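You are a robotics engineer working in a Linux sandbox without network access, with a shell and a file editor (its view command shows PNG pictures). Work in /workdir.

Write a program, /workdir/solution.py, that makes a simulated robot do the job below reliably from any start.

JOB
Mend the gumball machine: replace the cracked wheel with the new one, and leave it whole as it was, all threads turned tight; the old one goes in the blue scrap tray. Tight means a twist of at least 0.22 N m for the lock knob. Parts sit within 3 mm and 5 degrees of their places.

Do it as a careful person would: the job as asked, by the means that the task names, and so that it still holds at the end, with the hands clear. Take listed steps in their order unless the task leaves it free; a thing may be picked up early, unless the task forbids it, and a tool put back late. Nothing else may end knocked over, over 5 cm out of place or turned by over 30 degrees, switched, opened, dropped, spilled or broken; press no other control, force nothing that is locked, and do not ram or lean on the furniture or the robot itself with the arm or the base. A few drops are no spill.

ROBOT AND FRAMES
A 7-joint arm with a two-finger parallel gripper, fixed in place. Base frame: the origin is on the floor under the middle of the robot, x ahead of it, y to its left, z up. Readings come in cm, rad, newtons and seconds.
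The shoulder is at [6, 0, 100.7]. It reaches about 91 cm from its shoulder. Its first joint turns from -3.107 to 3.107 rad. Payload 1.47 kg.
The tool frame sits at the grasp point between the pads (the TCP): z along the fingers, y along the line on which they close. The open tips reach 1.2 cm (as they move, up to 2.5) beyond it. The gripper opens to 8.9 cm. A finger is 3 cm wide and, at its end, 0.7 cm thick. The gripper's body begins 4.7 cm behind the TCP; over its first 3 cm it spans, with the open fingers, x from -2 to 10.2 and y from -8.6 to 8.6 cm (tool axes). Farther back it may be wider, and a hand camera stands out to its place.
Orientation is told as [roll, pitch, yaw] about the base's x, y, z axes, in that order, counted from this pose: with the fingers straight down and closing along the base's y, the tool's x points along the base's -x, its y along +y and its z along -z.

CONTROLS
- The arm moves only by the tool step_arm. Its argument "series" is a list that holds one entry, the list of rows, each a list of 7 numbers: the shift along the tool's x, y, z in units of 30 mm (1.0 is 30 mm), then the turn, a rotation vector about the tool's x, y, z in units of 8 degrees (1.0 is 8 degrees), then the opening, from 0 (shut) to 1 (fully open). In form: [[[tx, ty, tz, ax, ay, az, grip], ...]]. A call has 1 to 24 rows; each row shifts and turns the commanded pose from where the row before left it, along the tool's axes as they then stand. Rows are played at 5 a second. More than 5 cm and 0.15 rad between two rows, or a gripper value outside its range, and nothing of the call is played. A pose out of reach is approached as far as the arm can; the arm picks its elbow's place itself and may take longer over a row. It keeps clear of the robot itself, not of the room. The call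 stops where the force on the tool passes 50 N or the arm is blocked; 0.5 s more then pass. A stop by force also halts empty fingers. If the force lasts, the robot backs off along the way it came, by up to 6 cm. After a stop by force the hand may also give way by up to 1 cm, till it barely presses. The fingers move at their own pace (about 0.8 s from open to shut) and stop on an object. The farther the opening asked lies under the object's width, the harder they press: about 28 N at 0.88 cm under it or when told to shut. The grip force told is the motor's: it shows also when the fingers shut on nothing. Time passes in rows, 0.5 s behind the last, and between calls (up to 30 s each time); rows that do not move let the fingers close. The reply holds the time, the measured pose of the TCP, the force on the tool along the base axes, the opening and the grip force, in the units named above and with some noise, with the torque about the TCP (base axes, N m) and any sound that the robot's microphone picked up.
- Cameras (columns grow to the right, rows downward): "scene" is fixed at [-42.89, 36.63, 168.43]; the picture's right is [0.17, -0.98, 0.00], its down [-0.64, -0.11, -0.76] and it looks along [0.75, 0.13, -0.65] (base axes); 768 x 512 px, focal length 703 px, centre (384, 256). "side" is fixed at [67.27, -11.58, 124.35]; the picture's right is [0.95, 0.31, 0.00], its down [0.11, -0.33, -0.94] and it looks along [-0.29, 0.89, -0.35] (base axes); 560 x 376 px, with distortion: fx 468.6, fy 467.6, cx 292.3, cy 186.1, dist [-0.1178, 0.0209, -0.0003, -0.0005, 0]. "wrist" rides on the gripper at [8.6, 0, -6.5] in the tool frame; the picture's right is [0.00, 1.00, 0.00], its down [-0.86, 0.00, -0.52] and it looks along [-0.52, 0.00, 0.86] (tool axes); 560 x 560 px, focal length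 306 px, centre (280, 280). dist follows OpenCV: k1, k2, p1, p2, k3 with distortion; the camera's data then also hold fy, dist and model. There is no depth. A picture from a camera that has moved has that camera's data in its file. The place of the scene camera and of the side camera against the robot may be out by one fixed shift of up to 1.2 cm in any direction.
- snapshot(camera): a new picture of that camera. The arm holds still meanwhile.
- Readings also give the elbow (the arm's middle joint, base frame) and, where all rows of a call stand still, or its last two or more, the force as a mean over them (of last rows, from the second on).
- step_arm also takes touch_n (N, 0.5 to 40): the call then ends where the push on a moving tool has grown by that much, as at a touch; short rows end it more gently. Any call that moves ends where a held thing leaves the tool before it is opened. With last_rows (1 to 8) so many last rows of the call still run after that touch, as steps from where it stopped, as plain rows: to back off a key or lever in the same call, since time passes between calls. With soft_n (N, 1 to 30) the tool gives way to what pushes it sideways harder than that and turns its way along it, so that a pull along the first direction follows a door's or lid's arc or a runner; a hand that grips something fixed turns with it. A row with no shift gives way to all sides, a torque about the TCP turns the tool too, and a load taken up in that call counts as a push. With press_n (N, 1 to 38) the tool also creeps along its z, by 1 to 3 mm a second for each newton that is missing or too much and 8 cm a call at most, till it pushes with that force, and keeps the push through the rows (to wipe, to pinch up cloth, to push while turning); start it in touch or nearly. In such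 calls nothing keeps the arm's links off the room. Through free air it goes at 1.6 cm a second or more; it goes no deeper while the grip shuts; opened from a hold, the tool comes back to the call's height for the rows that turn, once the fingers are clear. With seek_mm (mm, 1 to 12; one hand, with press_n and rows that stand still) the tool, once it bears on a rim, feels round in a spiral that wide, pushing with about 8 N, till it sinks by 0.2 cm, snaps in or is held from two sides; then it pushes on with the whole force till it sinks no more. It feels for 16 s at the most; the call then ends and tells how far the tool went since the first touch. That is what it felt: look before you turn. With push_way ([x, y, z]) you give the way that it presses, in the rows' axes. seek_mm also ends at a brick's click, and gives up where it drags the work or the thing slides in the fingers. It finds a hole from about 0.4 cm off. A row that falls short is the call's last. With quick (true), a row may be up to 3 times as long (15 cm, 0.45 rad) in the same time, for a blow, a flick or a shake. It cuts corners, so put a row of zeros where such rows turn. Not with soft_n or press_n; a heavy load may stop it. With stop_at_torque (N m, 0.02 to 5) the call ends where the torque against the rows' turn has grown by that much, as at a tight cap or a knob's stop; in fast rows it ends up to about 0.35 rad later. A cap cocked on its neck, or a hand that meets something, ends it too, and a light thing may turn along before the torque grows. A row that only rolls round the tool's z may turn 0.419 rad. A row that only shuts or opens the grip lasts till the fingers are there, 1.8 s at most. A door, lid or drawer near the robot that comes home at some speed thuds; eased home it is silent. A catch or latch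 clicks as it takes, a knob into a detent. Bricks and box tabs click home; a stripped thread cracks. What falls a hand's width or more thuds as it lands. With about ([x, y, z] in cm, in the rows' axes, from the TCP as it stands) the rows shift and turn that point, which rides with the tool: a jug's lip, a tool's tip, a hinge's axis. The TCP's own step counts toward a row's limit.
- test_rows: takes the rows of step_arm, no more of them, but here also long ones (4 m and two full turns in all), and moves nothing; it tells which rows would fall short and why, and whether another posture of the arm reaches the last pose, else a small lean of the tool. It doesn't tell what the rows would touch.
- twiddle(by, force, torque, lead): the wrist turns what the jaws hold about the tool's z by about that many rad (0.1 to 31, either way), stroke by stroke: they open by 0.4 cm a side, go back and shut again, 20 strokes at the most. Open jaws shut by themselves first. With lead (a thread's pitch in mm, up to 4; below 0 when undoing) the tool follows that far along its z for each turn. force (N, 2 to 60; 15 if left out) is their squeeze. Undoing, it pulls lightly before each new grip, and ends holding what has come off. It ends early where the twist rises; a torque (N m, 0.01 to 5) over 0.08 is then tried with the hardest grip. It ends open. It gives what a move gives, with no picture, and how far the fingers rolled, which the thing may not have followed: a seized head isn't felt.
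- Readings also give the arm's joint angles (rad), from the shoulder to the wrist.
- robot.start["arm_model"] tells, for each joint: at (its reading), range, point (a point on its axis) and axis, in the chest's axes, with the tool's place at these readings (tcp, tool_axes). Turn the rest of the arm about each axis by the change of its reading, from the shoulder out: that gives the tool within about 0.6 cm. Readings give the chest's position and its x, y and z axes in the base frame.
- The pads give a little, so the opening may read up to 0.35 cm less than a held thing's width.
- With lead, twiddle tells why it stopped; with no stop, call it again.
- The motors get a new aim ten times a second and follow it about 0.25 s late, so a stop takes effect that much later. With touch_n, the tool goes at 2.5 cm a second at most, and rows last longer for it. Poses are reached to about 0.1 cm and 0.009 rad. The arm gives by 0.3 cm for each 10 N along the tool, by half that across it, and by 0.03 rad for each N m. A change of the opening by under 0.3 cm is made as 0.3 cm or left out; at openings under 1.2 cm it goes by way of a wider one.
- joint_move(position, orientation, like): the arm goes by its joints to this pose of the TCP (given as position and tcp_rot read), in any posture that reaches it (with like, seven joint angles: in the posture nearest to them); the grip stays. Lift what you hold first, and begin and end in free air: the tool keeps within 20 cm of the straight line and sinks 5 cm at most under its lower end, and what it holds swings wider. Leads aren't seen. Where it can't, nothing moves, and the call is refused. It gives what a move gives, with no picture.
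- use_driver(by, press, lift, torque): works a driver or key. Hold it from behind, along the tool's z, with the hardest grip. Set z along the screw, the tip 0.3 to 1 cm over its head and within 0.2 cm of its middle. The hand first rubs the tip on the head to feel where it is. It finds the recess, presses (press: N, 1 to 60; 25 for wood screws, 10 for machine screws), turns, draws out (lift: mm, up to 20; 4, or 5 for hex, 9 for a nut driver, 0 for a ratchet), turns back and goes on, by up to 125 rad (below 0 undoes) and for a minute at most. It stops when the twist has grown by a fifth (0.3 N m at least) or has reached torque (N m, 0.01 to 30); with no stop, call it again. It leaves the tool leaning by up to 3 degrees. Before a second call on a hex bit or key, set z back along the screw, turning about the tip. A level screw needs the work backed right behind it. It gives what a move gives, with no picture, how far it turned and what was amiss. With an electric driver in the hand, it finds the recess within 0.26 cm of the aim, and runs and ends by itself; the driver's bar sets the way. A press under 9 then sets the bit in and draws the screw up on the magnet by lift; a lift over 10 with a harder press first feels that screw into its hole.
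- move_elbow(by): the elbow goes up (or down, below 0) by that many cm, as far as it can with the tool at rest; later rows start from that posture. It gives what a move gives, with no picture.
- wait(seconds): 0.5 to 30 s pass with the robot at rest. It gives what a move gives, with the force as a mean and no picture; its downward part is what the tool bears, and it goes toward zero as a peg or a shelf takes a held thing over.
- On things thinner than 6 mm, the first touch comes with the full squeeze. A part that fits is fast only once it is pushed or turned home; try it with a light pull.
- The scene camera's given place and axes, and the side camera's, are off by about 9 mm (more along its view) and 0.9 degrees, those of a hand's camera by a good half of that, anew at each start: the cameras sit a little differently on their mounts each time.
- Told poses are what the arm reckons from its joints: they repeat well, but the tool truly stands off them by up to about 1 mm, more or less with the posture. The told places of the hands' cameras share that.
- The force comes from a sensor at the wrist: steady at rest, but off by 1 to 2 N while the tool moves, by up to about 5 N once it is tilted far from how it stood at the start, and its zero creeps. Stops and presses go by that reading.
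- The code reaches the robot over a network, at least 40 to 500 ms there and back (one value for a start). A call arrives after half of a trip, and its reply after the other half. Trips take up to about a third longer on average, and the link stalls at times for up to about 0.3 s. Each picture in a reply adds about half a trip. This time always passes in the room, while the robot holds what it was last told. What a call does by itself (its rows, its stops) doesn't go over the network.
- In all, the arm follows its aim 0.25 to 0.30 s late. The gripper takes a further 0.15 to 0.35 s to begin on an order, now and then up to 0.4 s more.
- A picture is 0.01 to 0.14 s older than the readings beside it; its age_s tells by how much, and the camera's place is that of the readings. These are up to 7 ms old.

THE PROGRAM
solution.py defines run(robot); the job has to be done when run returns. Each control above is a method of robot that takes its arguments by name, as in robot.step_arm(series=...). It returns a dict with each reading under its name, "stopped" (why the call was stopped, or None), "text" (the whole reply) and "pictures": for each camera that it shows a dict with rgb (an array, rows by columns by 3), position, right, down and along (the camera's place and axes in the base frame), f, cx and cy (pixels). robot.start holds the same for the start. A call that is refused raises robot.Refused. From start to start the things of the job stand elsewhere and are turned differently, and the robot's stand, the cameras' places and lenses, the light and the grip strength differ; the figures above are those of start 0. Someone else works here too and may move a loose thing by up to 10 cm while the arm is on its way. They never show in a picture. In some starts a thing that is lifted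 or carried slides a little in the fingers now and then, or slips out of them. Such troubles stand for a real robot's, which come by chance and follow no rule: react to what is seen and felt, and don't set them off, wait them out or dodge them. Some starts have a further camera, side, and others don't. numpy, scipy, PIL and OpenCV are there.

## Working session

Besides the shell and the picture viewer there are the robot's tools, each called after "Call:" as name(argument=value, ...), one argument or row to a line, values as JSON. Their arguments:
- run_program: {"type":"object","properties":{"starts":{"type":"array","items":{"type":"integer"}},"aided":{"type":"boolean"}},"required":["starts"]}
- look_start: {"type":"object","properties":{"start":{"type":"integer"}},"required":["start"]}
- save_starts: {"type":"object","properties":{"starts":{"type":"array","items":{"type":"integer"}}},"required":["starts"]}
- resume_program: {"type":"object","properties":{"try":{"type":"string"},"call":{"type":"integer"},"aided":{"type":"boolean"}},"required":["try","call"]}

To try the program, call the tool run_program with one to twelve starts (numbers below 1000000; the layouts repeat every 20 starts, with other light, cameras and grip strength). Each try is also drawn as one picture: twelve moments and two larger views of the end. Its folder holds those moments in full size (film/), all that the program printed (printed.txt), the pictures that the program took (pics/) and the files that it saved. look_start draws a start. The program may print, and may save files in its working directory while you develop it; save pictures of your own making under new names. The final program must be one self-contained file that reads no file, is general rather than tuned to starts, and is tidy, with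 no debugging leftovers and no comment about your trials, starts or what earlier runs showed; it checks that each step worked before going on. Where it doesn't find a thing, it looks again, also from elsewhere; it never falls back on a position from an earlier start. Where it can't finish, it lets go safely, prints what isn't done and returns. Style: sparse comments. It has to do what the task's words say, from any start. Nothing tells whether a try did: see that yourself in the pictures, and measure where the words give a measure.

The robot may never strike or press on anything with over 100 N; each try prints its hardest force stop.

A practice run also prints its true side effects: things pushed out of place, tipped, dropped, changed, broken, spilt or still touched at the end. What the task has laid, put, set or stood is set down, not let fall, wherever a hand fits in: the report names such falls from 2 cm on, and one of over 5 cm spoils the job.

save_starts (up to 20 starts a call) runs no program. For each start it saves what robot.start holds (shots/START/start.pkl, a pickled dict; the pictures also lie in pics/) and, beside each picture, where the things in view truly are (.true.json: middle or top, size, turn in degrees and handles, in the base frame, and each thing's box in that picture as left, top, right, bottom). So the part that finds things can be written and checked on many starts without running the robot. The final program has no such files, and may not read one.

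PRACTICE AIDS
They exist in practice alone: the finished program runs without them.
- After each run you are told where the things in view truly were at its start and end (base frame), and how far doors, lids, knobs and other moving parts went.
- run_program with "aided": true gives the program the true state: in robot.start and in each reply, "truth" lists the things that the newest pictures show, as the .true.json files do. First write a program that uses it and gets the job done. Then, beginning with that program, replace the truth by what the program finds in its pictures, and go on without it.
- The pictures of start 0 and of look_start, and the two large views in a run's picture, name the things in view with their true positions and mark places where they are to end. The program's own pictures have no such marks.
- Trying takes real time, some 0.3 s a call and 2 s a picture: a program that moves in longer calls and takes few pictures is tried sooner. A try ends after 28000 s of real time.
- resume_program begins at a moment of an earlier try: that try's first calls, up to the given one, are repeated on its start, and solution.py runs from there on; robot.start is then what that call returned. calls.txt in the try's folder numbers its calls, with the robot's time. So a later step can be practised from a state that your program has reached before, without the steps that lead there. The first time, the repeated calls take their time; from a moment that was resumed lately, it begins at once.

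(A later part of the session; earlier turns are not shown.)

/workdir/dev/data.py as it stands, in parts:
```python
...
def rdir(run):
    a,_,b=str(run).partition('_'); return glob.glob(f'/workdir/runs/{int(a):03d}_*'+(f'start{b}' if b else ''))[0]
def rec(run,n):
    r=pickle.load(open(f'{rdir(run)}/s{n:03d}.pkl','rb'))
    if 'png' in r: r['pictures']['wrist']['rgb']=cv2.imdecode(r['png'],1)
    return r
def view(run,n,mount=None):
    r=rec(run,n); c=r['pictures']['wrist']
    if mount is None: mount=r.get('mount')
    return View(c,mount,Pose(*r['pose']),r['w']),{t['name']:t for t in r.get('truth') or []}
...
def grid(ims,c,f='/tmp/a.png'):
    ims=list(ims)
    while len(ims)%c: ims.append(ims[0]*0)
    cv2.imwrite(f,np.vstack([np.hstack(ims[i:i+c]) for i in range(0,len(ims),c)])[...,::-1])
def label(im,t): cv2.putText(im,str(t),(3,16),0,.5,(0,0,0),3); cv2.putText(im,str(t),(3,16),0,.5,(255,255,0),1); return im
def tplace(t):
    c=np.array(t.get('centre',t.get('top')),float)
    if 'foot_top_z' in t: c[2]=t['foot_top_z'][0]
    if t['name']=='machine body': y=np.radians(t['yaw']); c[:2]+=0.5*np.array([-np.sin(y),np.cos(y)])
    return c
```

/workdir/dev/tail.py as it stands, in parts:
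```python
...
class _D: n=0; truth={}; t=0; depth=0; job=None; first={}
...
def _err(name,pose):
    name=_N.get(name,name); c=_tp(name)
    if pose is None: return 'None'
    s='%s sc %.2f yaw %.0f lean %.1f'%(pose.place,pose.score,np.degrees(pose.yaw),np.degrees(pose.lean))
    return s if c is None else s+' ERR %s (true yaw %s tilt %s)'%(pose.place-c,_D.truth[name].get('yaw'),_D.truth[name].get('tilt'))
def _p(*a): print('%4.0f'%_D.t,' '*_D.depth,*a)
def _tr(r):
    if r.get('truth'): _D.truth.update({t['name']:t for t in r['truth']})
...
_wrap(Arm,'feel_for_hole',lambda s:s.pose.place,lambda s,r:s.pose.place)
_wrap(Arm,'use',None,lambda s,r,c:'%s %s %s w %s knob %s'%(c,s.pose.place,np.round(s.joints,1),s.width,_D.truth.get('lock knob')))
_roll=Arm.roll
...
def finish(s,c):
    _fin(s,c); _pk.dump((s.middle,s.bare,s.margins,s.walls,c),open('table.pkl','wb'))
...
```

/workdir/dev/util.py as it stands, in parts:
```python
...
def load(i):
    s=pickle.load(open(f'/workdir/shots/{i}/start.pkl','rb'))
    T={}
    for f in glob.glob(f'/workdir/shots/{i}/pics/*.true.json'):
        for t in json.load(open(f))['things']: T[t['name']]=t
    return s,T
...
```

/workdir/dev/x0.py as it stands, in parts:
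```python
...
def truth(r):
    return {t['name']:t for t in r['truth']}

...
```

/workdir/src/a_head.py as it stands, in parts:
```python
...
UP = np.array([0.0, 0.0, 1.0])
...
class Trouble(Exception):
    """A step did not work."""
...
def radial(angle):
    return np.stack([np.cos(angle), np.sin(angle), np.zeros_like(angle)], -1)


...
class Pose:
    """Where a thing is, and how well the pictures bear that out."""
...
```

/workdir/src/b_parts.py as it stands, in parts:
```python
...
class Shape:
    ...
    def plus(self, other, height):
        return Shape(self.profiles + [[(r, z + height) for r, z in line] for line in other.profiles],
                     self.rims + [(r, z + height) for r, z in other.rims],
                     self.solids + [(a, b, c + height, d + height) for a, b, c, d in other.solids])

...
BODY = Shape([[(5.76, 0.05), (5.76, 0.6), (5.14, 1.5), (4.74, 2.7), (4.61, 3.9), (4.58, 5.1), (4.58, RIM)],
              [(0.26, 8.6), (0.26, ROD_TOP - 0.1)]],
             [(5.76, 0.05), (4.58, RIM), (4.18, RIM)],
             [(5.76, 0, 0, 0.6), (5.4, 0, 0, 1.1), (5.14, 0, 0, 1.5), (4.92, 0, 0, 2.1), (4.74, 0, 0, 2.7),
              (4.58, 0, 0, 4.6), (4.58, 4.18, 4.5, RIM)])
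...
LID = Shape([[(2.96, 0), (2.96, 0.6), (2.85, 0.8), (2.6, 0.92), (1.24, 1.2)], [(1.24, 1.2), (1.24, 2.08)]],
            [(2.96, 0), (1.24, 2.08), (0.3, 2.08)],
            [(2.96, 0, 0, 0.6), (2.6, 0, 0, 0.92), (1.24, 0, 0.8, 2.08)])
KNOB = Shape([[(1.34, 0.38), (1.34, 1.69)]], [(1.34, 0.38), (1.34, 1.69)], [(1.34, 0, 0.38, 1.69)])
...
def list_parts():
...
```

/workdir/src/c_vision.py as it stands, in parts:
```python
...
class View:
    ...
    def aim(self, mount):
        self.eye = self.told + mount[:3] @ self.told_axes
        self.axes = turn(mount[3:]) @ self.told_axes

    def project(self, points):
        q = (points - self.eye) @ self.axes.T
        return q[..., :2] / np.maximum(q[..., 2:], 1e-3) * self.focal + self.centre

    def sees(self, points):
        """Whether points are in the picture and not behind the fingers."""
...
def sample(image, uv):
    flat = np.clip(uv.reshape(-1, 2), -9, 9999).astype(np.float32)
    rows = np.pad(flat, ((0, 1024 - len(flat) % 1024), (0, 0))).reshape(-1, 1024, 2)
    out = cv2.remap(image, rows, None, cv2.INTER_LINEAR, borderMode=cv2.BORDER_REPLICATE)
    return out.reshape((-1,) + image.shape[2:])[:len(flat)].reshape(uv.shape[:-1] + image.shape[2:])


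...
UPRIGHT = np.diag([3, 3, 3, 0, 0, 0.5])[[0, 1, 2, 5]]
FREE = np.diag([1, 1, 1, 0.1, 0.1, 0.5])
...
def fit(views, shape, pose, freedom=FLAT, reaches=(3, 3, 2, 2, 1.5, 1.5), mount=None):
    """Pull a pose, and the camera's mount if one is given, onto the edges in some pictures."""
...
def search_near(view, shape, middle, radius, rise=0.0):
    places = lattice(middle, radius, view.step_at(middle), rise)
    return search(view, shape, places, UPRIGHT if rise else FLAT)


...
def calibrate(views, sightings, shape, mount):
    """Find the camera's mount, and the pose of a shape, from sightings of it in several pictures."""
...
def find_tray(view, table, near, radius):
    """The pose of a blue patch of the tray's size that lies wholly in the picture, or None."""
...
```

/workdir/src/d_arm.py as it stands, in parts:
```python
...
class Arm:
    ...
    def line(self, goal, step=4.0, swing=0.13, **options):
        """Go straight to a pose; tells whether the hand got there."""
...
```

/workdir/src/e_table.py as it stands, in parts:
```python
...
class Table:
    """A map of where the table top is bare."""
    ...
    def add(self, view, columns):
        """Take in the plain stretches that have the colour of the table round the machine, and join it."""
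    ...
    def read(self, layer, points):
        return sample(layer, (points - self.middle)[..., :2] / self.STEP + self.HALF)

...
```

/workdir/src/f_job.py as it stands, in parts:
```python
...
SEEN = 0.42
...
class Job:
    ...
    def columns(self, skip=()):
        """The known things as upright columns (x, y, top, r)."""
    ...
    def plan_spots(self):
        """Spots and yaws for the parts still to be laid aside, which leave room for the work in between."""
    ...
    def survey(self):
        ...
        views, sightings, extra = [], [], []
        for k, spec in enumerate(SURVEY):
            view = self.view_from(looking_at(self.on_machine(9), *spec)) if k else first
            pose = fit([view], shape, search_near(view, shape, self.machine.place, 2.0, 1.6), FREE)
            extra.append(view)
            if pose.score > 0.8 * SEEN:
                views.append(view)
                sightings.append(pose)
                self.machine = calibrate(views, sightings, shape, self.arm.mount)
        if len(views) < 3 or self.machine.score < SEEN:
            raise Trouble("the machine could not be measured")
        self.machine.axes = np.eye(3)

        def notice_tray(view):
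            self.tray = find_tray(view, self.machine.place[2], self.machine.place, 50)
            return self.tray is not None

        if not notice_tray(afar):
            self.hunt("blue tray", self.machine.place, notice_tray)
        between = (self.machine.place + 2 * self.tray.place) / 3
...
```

Call:
run_program(
  starts=[0,1,2,3,4,5,7,8,9,10,11,12],
  aided=true,
)

```text
start 0: the program ran to its end; ended at 23 s after 18 calls; force stops 0; side effects: none; picture: runs/021_start0/film.png
truly, at the start (base frame, cm): new wheel middle [38.5, 60.1, 75.0], turned -144.0 degrees; baffle plate middle [49.5, 50.2, 81.5], turned -45.0 degrees; clear globe middle [49.5, 50.2, 85.9], turned -45.0 degrees; globe lid middle [49.5, 50.2, 91.3], turned -45.0 degrees; lock knob middle [49.5, 50.2, 93.4], turned -45.0 degrees; cracked wheel middle [49.5, 50.2, 79.6], turned -45.0 degrees; blue scrap tray top [28.8, 71.4, 74.4], turned -28.0 degrees; drawer lock key middle [44.9, 0.8, 82.8], turned to 0.0 degrees (shut 0.0, open 90.0); minus key middle [66.3, -4.3, 92.7], slid to -0.0 (shut 0.0, open 0.3); coin middle [53.7, -1.7, 82.1], turned 81.0 degrees; void key middle [65.1, -5.5, 92.7], slid to -0.0 (shut 0.0, open 0.3); coin middle [48.2, -3.6, 82.1], turned -58.0 degrees; number 0 key middle [62.5, -8.2, 92.7], slid to -0.0 (shut 0.0, open 0.3); escape key middle [67.6, -5.6, 93.1], slid to -0.0 (shut 0.0, open 0.3); coin middle [49.3, -4.3, 82.3], turned -117.0 degrees; refund key middle [66.4, -6.8, 93.1], slid to -0.0 (shut 0.0, open 0.3)
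truly, at the end (base frame, cm): new wheel middle [38.5, 60.1, 75.0], turned -144.0 degrees; baffle plate middle [49.5, 50.2, 81.5], turned -45.0 degrees; clear globe middle [49.5, 50.2, 85.9], turned -45.0 degrees; globe lid middle [49.5, 50.2, 91.3], turned -45.0 degrees; lock knob middle [49.5, 50.2, 93.4], turned -45.0 degrees; cracked wheel middle [49.5, 50.2, 79.6], turned -45.0 degrees; blue scrap tray top [28.8, 71.4, 74.4], turned -28.0 degrees; blue scrap tray middle [28.8, 71.4, 75.1], turned -28.0 degrees; machine body middle [49.1, 49.8, 83.7], turned -45.0 degrees
truly, parts that move: drawer lock key turns from 0 (shut) to 90 (open) degrees: 0 at the start, 0 to 0 on the way, 0 at the end; minus key slides from 0 (shut) to 3 (open) mm: -0 at the start, -0 to -0 on the way, -0 at the end; void key slides from 0 (shut) to 3 (open) mm: -0 at the start, -0 to -0 on the way, -0 at the end; number 0 key slides from 0 (shut) to 3 (open) mm: -0 at the start, -0 to -0 on the way, -0 at the end; escape key slides from 0 (shut) to 3 (open) mm: -0 at the start, -0 to -0 on the way, -0 at the end; refund key slides from 0 (shut) to 3 (open) mm: -0 at the start, -0 to -0 on the way, -0 at the end
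   1   use -> joint_move [ 39.94  45.94 110.23] [ 0.7  0.3  0.3  1.3 -0.1  1.5 -2.6] w 8.88 knob {'name': 'lock knob', 'centre': [49.5, 50.2, 93.4], 'size': [2.7, 2.7, 2.0], 'yaw': -45.0, 'tilt': 0, 'foot_top_z': [92.4, 94.4]}
   2     look s0 [ 39.96  45.9  110.35] j [ 0.7  0.3  0.3  1.3 -0.1  1.5 -2.6]
   8     look s1 [ 46.44  55.38 105.25] j [ 0.9  0.5  0.1  1.2 -0.1  1.1 -1.1]
  11     look s2 [43.41 57.84 96.84] j [ 1.3  0.7 -0.1  1.1 -0.5  1.2 -0.8]
  16     look s3 [39.02 46.32 95.01] j [ 1.1  0.1 -0.   2.2 -0.9  0.5 -1.8]
  19     look s4 [48.79 50.2  98.78] j [ 0.9  0.6  0.   1.2 -0.1  1.3 -2.2]
  23     look s5 [ 27.09  56.54 104.77] j [ 1.1  0.4  0.2  1.3 -0.1  1.3 -2.6]
  23   note_tray -> True [29.01 71.52 73.93] sc 0.93 yaw 62 lean 0.0 ERR [ 0.21  0.12 -0.07] (true yaw -28.0 tilt 0)
  23   note_part -> True new wheel [38.59 60.12 73.93] sc 0.83 yaw -54 lean 0.0 ERR [ 0.09  0.02 -0.07] (true yaw -144.0 tilt 0)
  23  survey -> [49.62 50.16 73.93] sc 0.63 yaw 0 lean 0.0 ERR [ 0.17  0.01 -0.07] (true yaw -45.0 tilt 0) mount [-0.15  0.08  0.27 -0.64  0.62  0.31]
  23  plan_spots -> {'globe': ([48.0, 66.0], 40), 'baffle plate': ([18.0, 77.0], 50), 'lid': ([52.0, 37.0], 20), 'lock knob': ([32.0, 57.0], 20)}
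The machine is mended.

start 1: the program ran to its end; ended at 21 s after 15 calls; force stops 0; side effects: none; picture: runs/021_start1/film.png
truly, at the start (base frame, cm): new wheel middle [46.5, 51.1, 75.0], turned 172.0 degrees; baffle plate middle [53.0, 39.6, 81.5], turned -45.0 degrees; clear globe middle [53.0, 39.6, 85.9], turned -45.0 degrees; globe lid middle [53.0, 39.6, 91.3], turned -45.0 degrees; lock knob middle [53.0, 39.6, 93.4], turned -45.0 degrees; cracked wheel middle [53.0, 39.6, 79.6], turned -45.0 degrees; blue scrap tray top [29.9, 62.1, 74.4], turned -33.0 degrees; machine body middle [52.6, 39.2, 83.7], turned -45.0 degrees
truly, at the end (base frame, cm): new wheel middle [46.5, 51.1, 75.0], turned 172.0 degrees; baffle plate middle [53.0, 39.6, 81.5], turned -45.0 degrees; clear globe middle [53.0, 39.6, 85.9], turned -45.0 degrees; globe lid middle [53.0, 39.6, 91.3], turned -45.0 degrees; lock knob middle [53.0, 39.6, 93.4], turned -45.0 degrees; cracked wheel middle [53.0, 39.6, 79.6], turned -45.0 degrees; blue scrap tray top [29.9, 62.1, 74.4], turned -33.0 degrees; machine body middle [52.6, 39.2, 83.7], turned -45.0 degrees; gumball machine leaflet middle [71.0, 70.9, 87.3], turned -45.0 degrees; blue scrap tray middle [29.9, 62.1, 75.1], turned -33.0 degrees
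   1   use -> joint_move [ 46.07  38.16 110.32] [ 0.6  0.2  0.2  1.4 -0.1  1.4 -2.6] w 8.89 knob {'name': 'lock knob', 'centre': [53.0, 39.6, 93.4], 'size': [2.7, 2.7, 2.0], 'yaw': -45.0, 'tilt': 0, 'foot_top_z': [92.4, 94.4]}
   2     look s0 [ 46.08  38.14 110.33] j [ 0.6  0.2  0.2  1.4 -0.1  1.4 -2.6]
   8     look s1 [ 50.73  44.85 104.93] j [ 0.7  0.5  0.1  1.2 -0.   1.4 -1.1]
  12     look s2 [48.2  48.25 96.66] j [ 1.1  0.7 -0.   1.2 -0.5  1.4 -0.9]
  17     look s3 [41.94 37.42 96.08] j [ 0.9 -0.1 -0.   2.3 -0.9  0.5 -1.7]
  21     look s4 [ 52.14  40.03 100.06] j [ 0.8  0.5 -0.1  1.3  0.   1.3 -2.2]
Not done: the machine could not be measured

start 2: the program ran to its end; ended at 20 s after 15 calls; force stops 0; side effects: none; picture: runs/021_start2/film.png
truly, at the start (base frame, cm): new wheel middle [30.4, 49.9, 75.0], turned 117.0 degrees; baffle plate middle [38.9, 39.6, 81.5], turned -45.0 degrees; clear globe middle [38.9, 39.6, 85.9], turned -45.0 degrees; globe lid middle [38.9, 39.6, 91.3], turned -45.0 degrees; lock knob middle [38.9, 39.6, 93.4], turned -45.0 degrees; cracked wheel middle [38.9, 39.6, 79.6], turned -45.0 degrees; blue scrap tray top [17.0, 61.8, 74.4], turned -19.0 degrees; machine body middle [38.5, 39.2, 83.7], turned -45.0 degrees
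truly, at the end (base frame, cm): new wheel middle [30.4, 49.9, 75.0], turned 117.0 degrees; baffle plate middle [38.9, 39.6, 81.5], turned -45.0 degrees; clear globe middle [38.9, 39.6, 85.9], turned -45.0 degrees; globe lid middle [38.9, 39.6, 91.3], turned -45.0 degrees; lock knob middle [38.9, 39.6, 93.4], turned -45.0 degrees; cracked wheel middle [38.9, 39.6, 79.6], turned -45.0 degrees; blue scrap tray top [17.0, 61.8, 74.4], turned -19.0 degrees; machine body middle [38.5, 39.2, 83.7], turned -45.0 degrees; gumball machine leaflet middle [52.7, 66.1, 87.3], turned -53.0 degrees; blue scrap tray middle [17.0, 61.8, 75.1], turned -19.0 degrees
   1   use -> joint_move [ 31.26  34.02 110.32] [ 1.1 -0.3 -0.1  1.9 -0.1  1.4 -2.6] w 8.87 knob {'name': 'lock knob', 'centre': [38.9, 39.6, 93.4], 'size': [2.7, 2.7, 2.0], 'yaw': -45.0, 'tilt': 0, 'foot_top_z': [92.4, 94.4]}
   2     look s0 [ 31.22  34.   110.36] j [ 1.1 -0.3 -0.1  1.9 -0.1  1.4 -2.6]
   8     look s1 [ 36.09  44.9  104.33] j [ 1.   0.2 -0.1  1.6  0.   1.4 -1.1]
  12     look s2 [32.5  47.19 95.89] j [ 1.3  0.5 -0.1  1.5 -0.5  1.5 -0.9]
  16     look s3 [28.31 35.56 94.4 ] j [ 1.3 -0.4 -0.2  2.6 -1.   0.6 -1.6]
  20     look s4 [37.83 39.36 97.81] j [ 1.3  0.1 -0.4  1.9  0.   1.1 -2.2]
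Not done: the machine could not be measured

start 3: the program ran to its end; ended at 21 s after 15 calls; force stops 0; side effects: none; picture: runs/021_start3/film.png
truly, at the start (base frame, cm): new wheel middle [26.0, 42.6, 75.0], turned 10.0 degrees; baffle plate middle [42.4, 36.1, 81.5], turned -45.0 degrees; clear globe middle [42.4, 36.1, 85.9], turned -45.0 degrees; globe lid middle [42.4, 36.1, 91.3], turned -45.0 degrees; lock knob middle [42.4, 36.1, 93.4], turned -45.0 degrees; cracked wheel middle [42.4, 36.1, 79.6], turned -45.0 degrees; blue scrap tray top [29.3, 59.3, 74.4], turned -39.0 degrees; machine body middle [42.0, 35.7, 83.7], turned -45.0 degrees; blue scrap tray middle [29.3, 59.3, 75.1], turned -39.0 degrees
truly, at the end (base frame, cm): new wheel middle [26.0, 42.6, 75.0], turned 10.0 degrees; baffle plate middle [42.4, 36.1, 81.5], turned -45.0 degrees; clear globe middle [42.4, 36.1, 85.9], turned -45.0 degrees; globe lid middle [42.4, 36.1, 91.3], turned -45.0 degrees; lock knob middle [42.4, 36.1, 93.4], turned -45.0 degrees; cracked wheel middle [42.4, 36.1, 79.6], turned -45.0 degrees; blue scrap tray top [29.3, 59.3, 74.4], turned -39.0 degrees; machine body middle [42.0, 35.7, 83.7], turned -45.0 degrees; blue scrap tray middle [29.3, 59.3, 75.1], turned -39.0 degrees; gumball machine leaflet middle [59.1, 69.9, 87.3], turned -39.0 degrees
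   2   use -> joint_move [ 35.13  31.95 110.38] [ 1.  -0.2 -0.2  1.9 -0.1  1.4 -2.6] w 8.87 knob {'name': 'lock knob', 'centre': [42.4, 36.1, 93.4], 'size': [2.7, 2.7, 2.0], 'yaw': -45.0, 'tilt': 0, 'foot_top_z': [92.4, 94.4]}
   3     look s0 [ 35.11  32.   110.39] j [ 1.  -0.2 -0.2  1.9 -0.1  1.4 -2.6]
   9     look s1 [ 39.37  41.06 104.96] j [ 1.   0.2 -0.1  1.6  0.   1.4 -1.1]
  13     look s2 [36.88 44.19 96.59] j [ 1.3  0.5 -0.1  1.4 -0.4  1.6 -0.9]
  17     look s3 [31.73 32.75 96.32] j [ 1.2 -0.4 -0.2  2.6 -1.   0.7 -1.7]
  21     look s4 [ 41.65  36.07 100.02] j [ 1.3  0.1 -0.5  1.9  0.   1.2 -2.2]
Not done: the machine could not be measured

start 4: the program ran to its end; ended at 25 s after 15 calls; force stops 0; side effects: none; picture: runs/021_start4/film.png
truly, at the start (base frame, cm): new wheel middle [40.0, 61.2, 75.0], turned 146.0 degrees; baffle plate middle [49.5, 50.2, 81.5], turned -45.0 degrees; clear globe middle [49.5, 50.2, 85.9], turned -45.0 degrees; globe lid middle [49.5, 50.2, 91.3], turned -45.0 degrees; lock knob middle [49.5, 50.2, 93.4], turned -45.0 degrees; cracked wheel middle [49.5, 50.2, 79.6], turned -45.0 degrees; blue scrap tray top [31.1, 75.9, 74.4], turned -20.0 degrees
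truly, at the end (base frame, cm): new wheel middle [40.0, 61.2, 75.0], turned 146.0 degrees; baffle plate middle [49.5, 50.2, 81.5], turned -45.0 degrees; clear globe middle [49.5, 50.2, 85.9], turned -45.0 degrees; globe lid middle [49.5, 50.2, 91.3], turned -45.0 degrees; lock knob middle [49.5, 50.2, 93.4], turned -45.0 degrees; cracked wheel middle [49.5, 50.2, 79.6], turned -45.0 degrees; blue scrap tray top [31.1, 75.9, 74.4], turned -20.0 degrees; machine body middle [49.1, 49.8, 83.7], turned -45.0 degrees; gumball machine leaflet middle [61.6, 81.2, 87.3], turned -46.0 degrees; blue scrap tray middle [31.1, 75.9, 75.1], turned -20.0 degrees
   2   use -> joint_move [ 39.47  45.69 110.35] [ 0.8  0.3  0.1  1.4 -0.1  1.4 -2.6] w 8.89 knob {'name': 'lock knob', 'centre': [49.5, 50.2, 93.4], 'size': [2.7, 2.7, 2.0], 'yaw': -45.0, 'tilt': 0, 'foot_top_z': [92.4, 94.4]}
   3     look s0 [ 39.42  45.65 110.39] j [ 0.8  0.2  0.1  1.4 -0.1  1.4 -2.6]
  10     look s1 [ 46.65  55.7  105.03] j [ 1.   0.5 -0.   1.2  0.   1.1 -1.2]
  14     look s2 [43.42 58.21 96.6 ] j [ 1.3  0.7 -0.2  1.2 -0.5  1.2 -0.8]
  20     look s3 [39.35 46.76 94.31] j [ 1.1  0.1 -0.1  2.2 -0.9  0.5 -1.8]
  24     look s4 [49.15 50.05 97.7 ] j [ 0.9  0.6 -0.1  1.2  0.   1.3 -2.2]
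Not done: the machine could not be measured

start 5: the program ran to its end; ended at 27 s after 18 calls; force stops 0; side effects: none; picture: runs/021_start5/film.png
truly, at the start (base frame, cm): new wheel middle [36.2, 36.0, 75.0], turned -44.0 degrees; baffle plate middle [49.5, 29.0, 81.5], turned -45.0 degrees; clear globe middle [49.5, 29.0, 85.9], turned -45.0 degrees; globe lid middle [49.5, 29.0, 91.3], turned -45.0 degrees; lock knob middle [49.5, 29.0, 93.4], turned -45.0 degrees; cracked wheel middle [49.5, 29.0, 79.6], turned -45.0 degrees; blue scrap tray top [33.4, 52.8, 74.4], turned -20.0 degrees; blue scrap tray middle [33.4, 52.8, 75.1], turned -20.0 degrees
truly, at the end (base frame, cm): new wheel middle [36.2, 36.0, 75.0], turned -44.0 degrees; baffle plate middle [49.5, 29.0, 81.5], turned -45.0 degrees; clear globe middle [49.5, 29.0, 85.9], turned -45.0 degrees; globe lid middle [49.5, 29.0, 91.3], turned -45.0 degrees; lock knob middle [49.5, 29.0, 93.4], turned -45.0 degrees; cracked wheel middle [49.5, 29.0, 79.6], turned -45.0 degrees; blue scrap tray top [33.4, 52.8, 74.4], turned -20.0 degrees; blue scrap tray middle [33.4, 52.8, 75.1], turned -20.0 degrees; machine body middle [49.1, 28.6, 83.7], turned -45.0 degrees
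   2   use -> joint_move [ 39.62  26.65 110.33] [ 0.8 -0.2 -0.1  1.9 -0.1  1.4 -2.6] w 8.89 knob {'name': 'lock knob', 'centre': [49.5, 29.0, 93.4], 'size': [2.7, 2.7, 2.0], 'yaw': -45.0, 'tilt': 0, 'foot_top_z': [92.4, 94.4]}
   4     look s0 [ 39.62  26.65 110.33] j [ 0.8 -0.2 -0.1  1.9 -0.1  1.4 -2.6]
  10     look s1 [ 48.05  34.74 104.9 ] j [ 0.7  0.2 -0.   1.5  0.   1.4 -1.1]
  14     look s2 [45.32 38.16 96.53] j [ 1.   0.5 -0.   1.4 -0.5  1.6 -0.9]
  18     look s3 [38.28 28.04 95.14] j [ 1.  -0.4 -0.1  2.6 -1.   0.6 -1.7]
  22     look s4 [48.6  29.32 98.78] j [ 1.   0.1 -0.4  1.8  0.   1.1 -2.2]
  26     look s5 [ 28.46  38.72 104.81] j [ 1.2 -0.2 -0.1  2.  -0.1  1.2 -2.6]
  26   note_tray -> True [33.42 52.98 73.99] sc 0.93 yaw 70 lean 0.0 ERR [ 0.02  0.18 -0.01] (true yaw -20.0 tilt 0)
  26   note_part -> True new wheel [36.18 36.06 73.99] sc 0.83 yaw 46 lean 0.0 ERR [-0.02  0.06 -0.01] (true yaw -44.0 tilt 0)
  26  survey -> [49.43 29.02 73.99] sc 0.62 yaw 0 lean 0.0 ERR [-0.02  0.07 -0.01] (true yaw -45.0 tilt 0) mount [ 0.04  0.01 -0.13  0.4   0.53  0.89]
  26  plan_spots -> {'globe': ([47.0, 45.0], 10), 'baffle plate': ([18.0, 55.0], 40), 'lid': ([38.0, 64.0], 40), 'lock knob': ([29.0, 41.0], -30)}
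The machine is mended.

start 7: the program ran to its end; ended at 23 s after 15 calls; force stops 0; side effects: none; picture: runs/021_start7/film.png
truly, at the start (base frame, cm): new wheel middle [34.7, 52.2, 75.0], turned 113.0 degrees; baffle plate middle [42.4, 43.1, 81.5], turned -45.0 degrees; clear globe middle [42.4, 43.1, 85.9], turned -45.0 degrees; globe lid middle [42.4, 43.1, 91.3], turned -45.0 degrees; lock knob middle [42.4, 43.1, 93.4], turned -45.0 degrees; cracked wheel middle [42.4, 43.1, 79.6], turned -45.0 degrees; blue scrap tray top [26.0, 67.1, 74.4], turned -10.0 degrees; drawer lock key middle [37.8, -6.3, 82.8], turned to 0.0 degrees (shut 0.0, open 90.0)
truly, at the end (base frame, cm): new wheel middle [34.7, 52.2, 75.0], turned 113.0 degrees; baffle plate middle [42.4, 43.1, 81.5], turned -45.0 degrees; clear globe middle [42.4, 43.1, 85.9], turned -45.0 degrees; globe lid middle [42.4, 43.1, 91.3], turned -45.0 degrees; lock knob middle [42.4, 43.1, 93.4], turned -45.0 degrees; cracked wheel middle [42.4, 43.1, 79.6], turned -45.0 degrees; blue scrap tray top [26.0, 67.1, 74.4], turned -10.0 degrees; machine body middle [42.0, 42.8, 83.7], turned -45.0 degrees; gumball machine leaflet middle [54.0, 70.4, 87.3], turned -51.0 degrees; blue scrap tray middle [26.0, 67.1, 75.1], turned -10.0 degrees
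truly, parts that move: drawer lock key turns from 0 (shut) to 90 (open) degrees: 0 at the start, 0 to 0 on the way, 0 at the end
   2   use -> joint_move [ 33.39  38.24 110.4 ] [ 1.1 -0.1 -0.1  1.8 -0.1  1.4 -2.6] w 8.87 knob {'name': 'lock knob', 'centre': [42.4, 43.1, 93.4], 'size': [2.7, 2.7, 2.0], 'yaw': -45.0, 'tilt': 0, 'foot_top_z': [92.4, 94.4]}
   4     look s0 [ 33.33  38.39 110.4 ] j [ 1.1 -0.1 -0.1  1.8 -0.1  1.4 -2.6]
  10     look s1 [ 39.21  48.75 105.25] j [ 1.1  0.4 -0.1  1.2  0.1  1.5 -1.2]
  14     look s2 [36.05 50.9  96.88] j [ 1.4  0.7 -0.2  1.2 -0.4  1.6 -1. ]
  19     look s3 [31.69 39.33 94.94] j [ 1.3 -0.2 -0.2  2.5 -1.   0.6 -1.6]
  23     look s4 [41.57 43.   98.35] j [ 1.3  0.3 -0.5  1.7  0.1  1.2 -2.3]
Not done: the machine could not be measured

start 8: the program ran to its end; ended at 27 s after 15 calls; force stops 0; side effects: none; picture: runs/021_start8/film.png
truly, at the start (base frame, cm): new wheel middle [46.4, 42.3, 75.0], turned -47.0 degrees; baffle plate middle [49.5, 29.0, 81.5], turned -45.0 degrees; clear globe middle [49.5, 29.0, 85.9], turned -45.0 degrees; globe lid middle [49.5, 29.0, 91.3], turned -45.0 degrees; lock knob middle [49.5, 29.0, 93.4], turned -45.0 degrees; cracked wheel middle [49.5, 29.0, 79.6], turned -45.0 degrees; blue scrap tray top [33.1, 53.0, 74.4], turned -22.0 degrees; drawer lock key middle [44.9, -20.4, 82.8], turned to 0.0 degrees (shut 0.0, open 90.0)
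truly, at the end (base frame, cm): new wheel middle [46.4, 42.3, 75.0], turned -47.0 degrees; baffle plate middle [49.5, 29.0, 81.5], turned -45.0 degrees; clear globe middle [49.5, 29.0, 85.9], turned -45.0 degrees; globe lid middle [49.5, 29.0, 91.3], turned -45.0 degrees; lock knob middle [49.5, 29.0, 93.4], turned -45.0 degrees; cracked wheel middle [49.5, 29.0, 79.6], turned -45.0 degrees; blue scrap tray top [33.1, 53.0, 74.4], turned -22.0 degrees; machine body middle [49.1, 28.6, 83.7], turned -45.0 degrees; blue scrap tray middle [33.1, 53.0, 75.1], turned -22.0 degrees
truly, parts that move: drawer lock key turns from 0 (shut) to 90 (open) degrees: 0 at the start, 0 to 0 on the way, 0 at the end
   6   use -> joint_move [ 39.24  26.98 110.39] [ 0.7 -0.2 -0.   1.9 -0.1  1.4 -2.6] w 8.88 knob {'name': 'lock knob', 'centre': [49.5, 29.0, 93.4], 'size': [2.7, 2.7, 2.0], 'yaw': -45.0, 'tilt': 0, 'foot_top_z': [92.4, 94.4]}
   8     look s0 [ 39.26  26.95 110.39] j [ 0.7 -0.2 -0.   1.9 -0.1  1.4 -2.6]
  14     look s1 [ 47.39  34.25 105.26] j [ 0.7  0.2  0.   1.5 -0.   1.4 -1.1]
  18     look s2 [45.62 38.03 96.93] j [ 1.   0.5 -0.   1.4 -0.5  1.6 -0.9]
  22     look s3 [38.53 27.98 96.46] j [ 0.9 -0.4 -0.1  2.6 -0.9  0.6 -1.7]
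  26     look s4 [48.91 29.7  99.85] j [ 0.9  0.1 -0.3  1.8  0.   1.2 -2.2]
Not done: the machine could not be measured

start 9: the program ran to its end; ended at 21 s after 15 calls; force stops 0; side effects: none; picture: runs/021_start9/film.png
truly, at the start (base frame, cm): new wheel middle [35.2, 58.6, 75.0], turned -72.0 degrees; baffle plate middle [46.0, 46.7, 81.5], turned -45.0 degrees; clear globe middle [46.0, 46.7, 85.9], turned -45.0 degrees; globe lid middle [46.0, 46.7, 91.3], turned -45.0 degrees; lock knob middle [46.0, 46.7, 93.4], turned -45.0 degrees; cracked wheel middle [46.0, 46.7, 79.6], turned -45.0 degrees; blue scrap tray top [19.5, 66.5, 74.4], turned -48.0 degrees; machine body middle [45.6, 46.3, 83.7], turned -45.0 degrees
truly, at the end (base frame, cm): new wheel middle [35.2, 58.6, 75.0], turned -72.0 degrees; baffle plate middle [46.0, 46.7, 81.5], turned -45.0 degrees; clear globe middle [46.0, 46.7, 85.9], turned -45.0 degrees; globe lid middle [46.0, 46.7, 91.3], turned -45.0 degrees; lock knob middle [46.0, 46.7, 93.4], turned -45.0 degrees; cracked wheel middle [46.0, 46.7, 79.6], turned -45.0 degrees; blue scrap tray top [19.5, 66.5, 74.4], turned -48.0 degrees; machine body middle [45.6, 46.3, 83.7], turned -45.0 degrees; gumball machine leaflet middle [61.4, 75.6, 87.3], turned -35.0 degrees; blue scrap tray middle [19.5, 66.5, 75.1], turned -48.0 degrees
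   2   use -> joint_move [ 35.87  41.63 110.37] [ 0.9  0.   0.1  1.6 -0.1  1.4 -2.6] w 8.88 knob {'name': 'lock knob', 'centre': [46.0, 46.7, 93.4], 'size': [2.7, 2.7, 2.0], 'yaw': -45.0, 'tilt': 0, 'foot_top_z': [92.4, 94.4]}
   3     look s0 [ 35.85  41.63 110.38] j [ 0.9  0.   0.1  1.6 -0.1  1.4 -2.6]
   9     look s1 [ 42.12  51.43 105.29] j [ 1.   0.5 -0.   1.2  0.   1.4 -1.2]
  12     look s2 [39.59 54.41 97.08] j [ 1.3  0.7 -0.1  1.2 -0.5  1.4 -0.9]
  17     look s3 [35.21 42.69 96.4 ] j [ 1.2 -0.1 -0.1  2.3 -0.9  0.5 -1.7]
  21     look s4 [ 44.69  47.09 100.13] j [ 1.   0.4 -0.1  1.4  0.   1.3 -2.2]
Not done: the machine could not be measured

start 10: the program ran to its end; ended at 20 s after 15 calls; force stops 0; side effects: none; picture: runs/021_start10/film.png
truly, at the start (base frame, cm): new wheel middle [36.3, 62.8, 75.0], turned -57.0 degrees; baffle plate middle [46.0, 53.7, 81.5], turned -45.0 degrees; clear globe middle [46.0, 53.7, 85.9], turned -45.0 degrees; globe lid middle [46.0, 53.7, 91.3], turned -45.0 degrees; lock knob middle [46.0, 53.7, 93.4], turned -45.0 degrees; cracked wheel middle [46.0, 53.7, 79.6], turned -45.0 degrees; blue scrap tray top [29.6, 77.8, 74.4], turned -52.0 degrees; machine body middle [45.6, 53.4, 83.7], turned -45.0 degrees
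truly, at the end (base frame, cm): new wheel middle [36.3, 62.8, 75.0], turned -57.0 degrees; baffle plate middle [46.0, 53.7, 81.5], turned -45.0 degrees; clear globe middle [46.0, 53.7, 85.9], turned -45.0 degrees; globe lid middle [46.0, 53.7, 91.3], turned -45.0 degrees; lock knob middle [46.0, 53.7, 93.4], turned -45.0 degrees; cracked wheel middle [46.0, 53.7, 79.6], turned -45.0 degrees; blue scrap tray top [29.6, 77.8, 74.4], turned -52.0 degrees; machine body middle [45.6, 53.4, 83.7], turned -45.0 degrees; blue scrap tray middle [29.6, 77.8, 75.1], turned -52.0 degrees; gumball machine leaflet middle [64.5, 86.3, 87.3], turned -58.0 degrees
   2   use -> joint_move [ 37.28  49.56 110.34] [ 0.8  0.4  0.3  1.2 -0.2  1.5 -2.6] w 8.89 knob {'name': 'lock knob', 'centre': [46.0, 53.7, 93.4], 'size': [2.7, 2.7, 2.0], 'yaw': -45.0, 'tilt': 0, 'foot_top_z': [92.4, 94.4]}
   2     look s0 [ 37.29  49.54 110.37] j [ 0.8  0.3  0.3  1.2 -0.2  1.5 -2.6]
   8     look s1 [ 42.01  58.67 105.2 ] j [ 0.9  0.5  0.1  1.2 -0.1  1.1 -1.1]
  12     look s2 [39.31 60.97 96.82] j [ 1.3  0.7 -0.1  1.1 -0.6  1.2 -0.8]
  16     look s3 [35.58 48.86 95.88] j [ 1.1  0.1 -0.   2.2 -0.9  0.5 -1.8]
  20     look s4 [ 44.91  53.83 100.09] j [ 0.9  0.6  0.   1.2 -0.1  1.3 -2.2]
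Not done: the machine could not be measured

start 11: the program ran to its end; ended at 20 s after 15 calls; force stops 0; side effects: none; picture: runs/021_start11/film.png
truly, at the start (base frame, cm): new wheel middle [18.7, 43.1, 75.0], turned -180.0 degrees; baffle plate middle [38.9, 32.5, 81.5], turned -45.0 degrees; clear globe middle [38.9, 32.5, 85.9], turned -45.0 degrees; globe lid middle [38.9, 32.5, 91.3], turned -45.0 degrees; lock knob middle [38.9, 32.5, 93.4], turned -45.0 degrees; cracked wheel middle [38.9, 32.5, 79.6], turned -45.0 degrees; blue scrap tray top [26.7, 54.4, 74.4], turned -48.0 degrees; minus key middle [55.7, -22.0, 92.7], slid to -0.0 (shut 0.0, open 0.3); void key middle [54.5, -23.2, 92.7], slid to -0.0 (shut 0.0, open 0.3); escape key middle [57.0, -23.3, 93.1], slid to -0.0 (shut 0.0, open 0.3); refund key middle [55.8, -24.5, 93.1], slid to -0.0 (shut 0.0, open 0.3)
truly, at the end (base frame, cm): new wheel middle [18.7, 43.1, 75.0], turned -180.0 degrees; baffle plate middle [38.9, 32.5, 81.5], turned -45.0 degrees; clear globe middle [38.9, 32.5, 85.9], turned -45.0 degrees; globe lid middle [38.9, 32.5, 91.3], turned -45.0 degrees; lock knob middle [38.9, 32.5, 93.4], turned -45.0 degrees; cracked wheel middle [38.9, 32.5, 79.6], turned -45.0 degrees; blue scrap tray top [26.7, 54.4, 74.4], turned -48.0 degrees; machine body middle [38.5, 32.1, 83.7], turned -45.0 degrees; blue scrap tray middle [26.7, 54.4, 75.1], turned -48.0 degrees; gumball machine leaflet middle [52.1, 62.1, 87.3], turned -41.0 degrees
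truly, parts that move: minus key slides from 0 (shut) to 3 (open) mm: -0 at the start, -0 to -0 on the way, -0 at the end; void key slides from 0 (shut) to 3 (open) mm: -0 at the start, -0 to -0 on the way, -0 at the end; escape key slides from 0 (shut) to 3 (open) mm: -0 at the start, -0 to -0 on the way, -0 at the end; refund key slides from 0 (shut) to 3 (open) mm: -0 at the start, -0 to -0 on the way, -0 at the end
   2   use -> joint_move [ 32.12  30.51 110.35] [ 1.1 -0.3 -0.2  2.  -0.1  1.4 -2.6] w 8.88 knob {'name': 'lock knob', 'centre': [38.9, 32.5, 93.4], 'size': [2.7, 2.7, 2.0], 'yaw': -45.0, 'tilt': 0, 'foot_top_z': [92.4, 94.4]}
   3     look s0 [ 32.15  30.47 110.37] j [ 1.1 -0.3 -0.2  2.  -0.1  1.4 -2.6]
   9     look s1 [ 36.81  37.84 104.74] j [ 1.   0.  -0.1  1.8  0.   1.3 -1.1]
  12     look s2 [33.33 40.84 96.4 ] j [ 1.2  0.3  0.   1.7 -0.5  1.5 -0.8]
  16     look s3 [28.28 29.64 94.16] j [ 1.2 -0.6 -0.1  2.8 -0.9  0.7 -1.6]
  20     look s4 [38.18 32.8  97.24] j [ 1.3 -0.1 -0.5  2.1 -0.1  1.1 -2.2]
Not done: the machine could not be measured

start 12: the program ran to its end; ended at 20 s after 15 calls; force stops 0; side effects: none; picture: runs/021_start12/film.png
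truly, at the start (base frame, cm): new wheel middle [28.9, 60.1, 75.0], turned -49.0 degrees; baffle plate middle [38.9, 46.7, 81.5], turned -45.0 degrees; clear globe middle [38.9, 46.7, 85.9], turned -45.0 degrees; globe lid middle [38.9, 46.7, 91.3], turned -45.0 degrees; lock knob middle [38.9, 46.7, 93.4], turned -45.0 degrees; cracked wheel middle [38.9, 46.7, 79.6], turned -45.0 degrees; blue scrap tray top [19.5, 72.6, 74.4], turned -61.0 degrees; machine body middle [38.5, 46.3, 83.7], turned -45.0 degrees
truly, at the end (base frame, cm): new wheel middle [28.9, 60.1, 75.0], turned -49.0 degrees; baffle plate middle [38.9, 46.7, 81.5], turned -45.0 degrees; clear globe middle [38.9, 46.7, 85.9], turned -45.0 degrees; globe lid middle [38.9, 46.7, 91.3], turned -45.0 degrees; lock knob middle [38.9, 46.7, 93.4], turned -45.0 degrees; cracked wheel middle [38.9, 46.7, 79.6], turned -45.0 degrees; blue scrap tray top [19.5, 72.6, 74.4], turned -61.0 degrees; machine body middle [38.5, 46.3, 83.7], turned -45.0 degrees; blue scrap tray middle [19.5, 72.6, 75.1], turned -61.0 degrees; gumball machine leaflet middle [59.0, 80.2, 87.3], turned -39.0 degrees
   2   use -> joint_move [ 29.39  42.45 110.34] [ 1.1 -0.1  0.   1.7 -0.1  1.4 -2.6] w 8.87 knob {'name': 'lock knob', 'centre': [38.9, 46.7, 93.4], 'size': [2.7, 2.7, 2.0], 'yaw': -45.0, 'tilt': 0, 'foot_top_z': [92.4, 94.4]}
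   3     look s0 [ 29.41  42.46 110.36] j [ 1.1 -0.   0.   1.7 -0.1  1.4 -2.6]
   9     look s1 [ 35.53  51.62 104.65] j [ 1.2  0.4 -0.2  1.2  0.1  1.5 -1.2]
  12     look s2 [31.99 53.88 96.39] j [ 1.5  0.7 -0.2  1.2 -0.4  1.6 -1. ]
  16     look s3 [28.97 42.03 94.71] j [ 1.4 -0.2 -0.2  2.5 -1.   0.5 -1.6]
  20     look s4 [38.04 46.56 97.52] j [ 1.3  0.3 -0.4  1.6  0.1  1.2 -2.3]
Not done: the machine could not be measured
```

```bash
cd /workdir; cat > dev/sub.py <<'E'
def sub(f,a,b):
    f=f if '/' in f else __import__('glob').glob(f'/workdir/src/{f}_*.py')[0]
    s=open(f).read(); assert s.count(a)==1,(f,a,s.count(a)); open(f,'w').write(s.replace(a,b))
def cut(f,a,z,b):
    """replace from the start of a up to (not including) z"""
    f=f if '/' in f else __import__('glob').glob(f'/workdir/src/{f}_*.py')[0]
    s=open(f).read(); assert s.count(a)==1,(f,a,s.count(a)); i=s.index(a); j=s.index(z,i+1) if z else len(s); open(f,'w').write(s[:i]+b+s[j:])
E
cat > /tmp/t.py <<'E'
import sys; sys.path.insert(0,'/workdir/dev')
from data import *
W=BODY.plus(LID,16.3).plus(KNOB,18.4)
out={}
for st in [0,1,2,3,4,5,7,8,9,10,11,12]:
    V=[];S=[]
    for n in range(5):
        v,T=view(f'21_{st}',n,np.zeros(6)); m=np.r_[tplace(T['lock knob'])[:2],74]
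        p=fit([v],W,search_near(v,W,m,2,1.6),FREE); V.append(v); S.append(p)
    mount=np.zeros(6); p=calibrate(V,S,W,mount); out[st]=(mount,p.place)
    print(st,[round(s.score,2) for s in S],p.place-m,round(p.score,2),mount*[1,1,1,100,100,100]); print('     ',*[fit([v],W,p,UPRIGHT).place-p.place for v in V])
pickle.dump(out,open('/tmp/m.pkl','wb'))
E
python3 /tmp/t.py
```

```text
0 [0.64, 0.64, 0.65, 0.63, 0.61] [ 0.12 -0.04 -0.07] 0.63 [-0.15  0.08  0.27 -0.64  0.63  0.31]
      [-0.    0.   -0.01] [-0.   -0.01 -0.02] [ 0.02 -0.01 -0.01] [-0.   -0.01  0.  ] [-0.01  0.    0.03]
1 [0.63, 0.67, 0.68, 0.63, 0.7] [ 0.1   0.12 -0.06] 0.66 [0.2  0.31 0.1  0.51 0.24 0.29]
      [-0.03 -0.    0.02] [-0.01  0.01  0.01] [-0.   -0.01 -0.  ] [ 0.   -0.02 -0.  ] [0.01 0.01 0.01]
2 [0.66, 0.68, 0.68, 0.67, 0.67] [-0.11 -0.02 -0.04] 0.67 [-0.07  0.1  -0.87 -0.01  0.54  0.5 ]
      [ 0.01 -0.01 -0.02] [0.01 0.02 0.03] [-0.01 -0.01 -0.  ] [ 0.01  0.01 -0.01] [-0.    0.01  0.02]
3 [0.63, 0.66, 0.67, 0.64, 0.65] [ 0.04 -0.2  -0.09] 0.64 [-0.07  0.36  0.27  0.51 -0.8   0.09]
      [ 0.   -0.02  0.03] [-0.02  0.04  0.01] [-0.01 -0.01  0.02] [ 0.    0.01 -0.02] [0.   0.01 0.02]
4 [0.64, 0.66, 0.69, 0.67, 0.64] [ 0.12  0.02 -0.  ] 0.65 [-0.27 -0.14 -0.08 -1.11  0.51  0.04]
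      [ 0.01  0.01 -0.03] [-0.01  0.01  0.  ] [ 0.   -0.02 -0.01] [-0.   -0.02  0.  ] [0.01 0.02 0.  ]
5 [0.63, 0.59, 0.64, 0.56, 0.66] [-0.07  0.02 -0.01] 0.62 [ 0.04  0.01 -0.13  0.4   0.53  0.89]
      [ 0.02  0.   -0.05] [-0.   -0.    0.01] [ 0.   -0.   -0.01] [ 0.02  0.01 -0.01] [-0.01  0.    0.03]
7 [0.65, 0.66, 0.66, 0.67, 0.62] [ 0.03  0.16 -0.02] 0.65 [-0.35 -0.22  0.28  0.04  0.23  0.33]
      [ 0.02  0.01 -0.02] [-0.02  0.01  0.01] [ 0.03 -0.01 -0.02] [-0.03 -0.    0.01] [-0.   -0.01  0.01]
8 [0.7, 0.68, 0.69, 0.63, 0.7] [ 0.04  0.03 -0.03] 0.67 [ 0.3   0.28  0.62  0.19 -0.2  -0.02]
      [-0.01 -0.01  0.02] [-0.01  0.   -0.02] [0.01 0.02 0.01] [ 0.01  0.02 -0.01] [ 0.   -0.02  0.  ]
9 [0.69, 0.68, 0.71, 0.67, 0.65] [-0.14  0.08 -0.03] 0.68 [ 0.3   0.41  0.75 -0.27  0.47 -0.93]
      [ 0.01 -0.01  0.  ] [-0.01  0.04  0.01] [ 0.   -0.02  0.  ] [-0.01  0.01 -0.  ] [ 0.   -0.    0.02]
10 [0.69, 0.67, 0.71, 0.69, 0.68] [ 0.09  0.1  -0.08] 0.68 [-0.3   0.37  0.5   0.36 -0.04 -0.83]
      [ 0.01 -0.01 -0.  ] [-0.02  0.02 -0.  ] [ 0.01 -0.03 -0.02] [-0.02 -0.02  0.01] [-0.    0.02  0.04]
11 [0.69, 0.75, 0.72, 0.68, 0.71] [0.15 0.11 0.08] 0.71 [ 0.09 -0.05 -0.46 -0.53  0.51  0.97]
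      [-0.03 -0.01  0.03] [-0.   -0.01 -0.  ] [ 0.02 -0.02 -0.04] [-0.01  0.    0.01] [ 0.01 -0.01 -0.01]
12 [0.69, 0.69, 0.68, 0.69, 0.68] [ 0.01 -0.1  -0.11] 0.64 [-0.3   0.05 -0.2  -1.15 -0.07  1.21]
      [0.02 0.   0.01] [-0.02  0.03  0.02] [0.   0.02 0.02] [-0.1   0.04 -0.01] [ 0.   -0.03 -0.  ]
```

```bash
cd /workdir; python3 - <<'E'
import sys; sys.path.insert(0,'dev')
from sub import *
sub('f','''                self.machine = calibrate(views, sightings, shape, self.arm.mount)
        if len(views) < 3 or self.machine.score < SEEN:
            raise Trouble("the machine could not be measured")
''','''        if len(views) < 4:
            raise Trouble("the machine could not be measured")
        self.machine = calibrate(views, sightings, shape, self.arm.mount)
''')
sub('dev/tail.py',"def _p(*a): print('%4.0f'%_D.t,' '*_D.depth,*a)","def _p(*a):\n    with open('log.txt','a') as f: print('%4.0f'%_D.t,' '*_D.depth,*a,file=f)")
sub('dev/tail.py',"s.width,_D.truth.get('lock knob')))","s.width,_err('lock knob',s.pose)))")
E
cat > dev/maps.py <<'E'
import sys; sys.path.insert(0,'/workdir/dev')
from data import *
def mapimg(run,k=2,plan=True):
    mid,bare,mar,walls,c=pickle.load(open(rdir(run)+'/table.pkl','rb'))
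    j=Job.__new__(Job); j.parts=list_parts(); j.knob,j.lid,j.globe,j.baffle,j.old,j.new=j.parts; j.held=None
    V=[view(run,n)[0] for n in range(6)]; mount=rec(run,5)['mount']
    j.machine=Pose(mid); j.tray=find_tray(V[5],mid[2],mid,50); j.new.pose=Pose(c[-1,:3]*(1,1,0)+mid[2]*UP)
    T=j.table=Table(mid)
    for v in V: v.aim(mount); T.add(v,j.columns())
    T.finish(j.columns())
    im=np.zeros(T.bare.shape+(3,))+40
    for v in (V[2],V[1],V[5],V[0]):
        s=v.sees(T.cells); im[s]=sample(v.smooth,v.project(T.cells))[s]
    im[T.bare]*=(.6,1,.6); im[T.walls==0]*=(1,.5,.5)
    im=cv2.resize(im.astype('u1'),None,fx=k,fy=k,interpolation=cv2.INTER_NEAREST)
    px=lambda p:tuple(int(x) for x in ((p[:2]-mid[:2])*2+110.5)*k)
    for col in j.columns(): cv2.circle(im,px(col),int(col[3]*2*k),(0,0,255),1)
    if plan:
      t=time.time()
      for p,(s,y) in j.plan_spots().items():
        cv2.circle(im,px(s),int(p.radius*2*k),(255,0,255),2); cv2.line(im,px(s),px(s-(9+6*p.tilt)*radial(y)),(255,255,0),1)
    return label(np.ascontiguousarray(im[::-1][30*k:180*k,20*k:170*k]),run)
if __name__=='__main__': grid([mapimg(r,int(sys.argv[2])) for r in sys.argv[3:]],int(sys.argv[1]))
E
python3 dev/maps.py 2 5 21_0 21_5
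```

```text
(no output)
```

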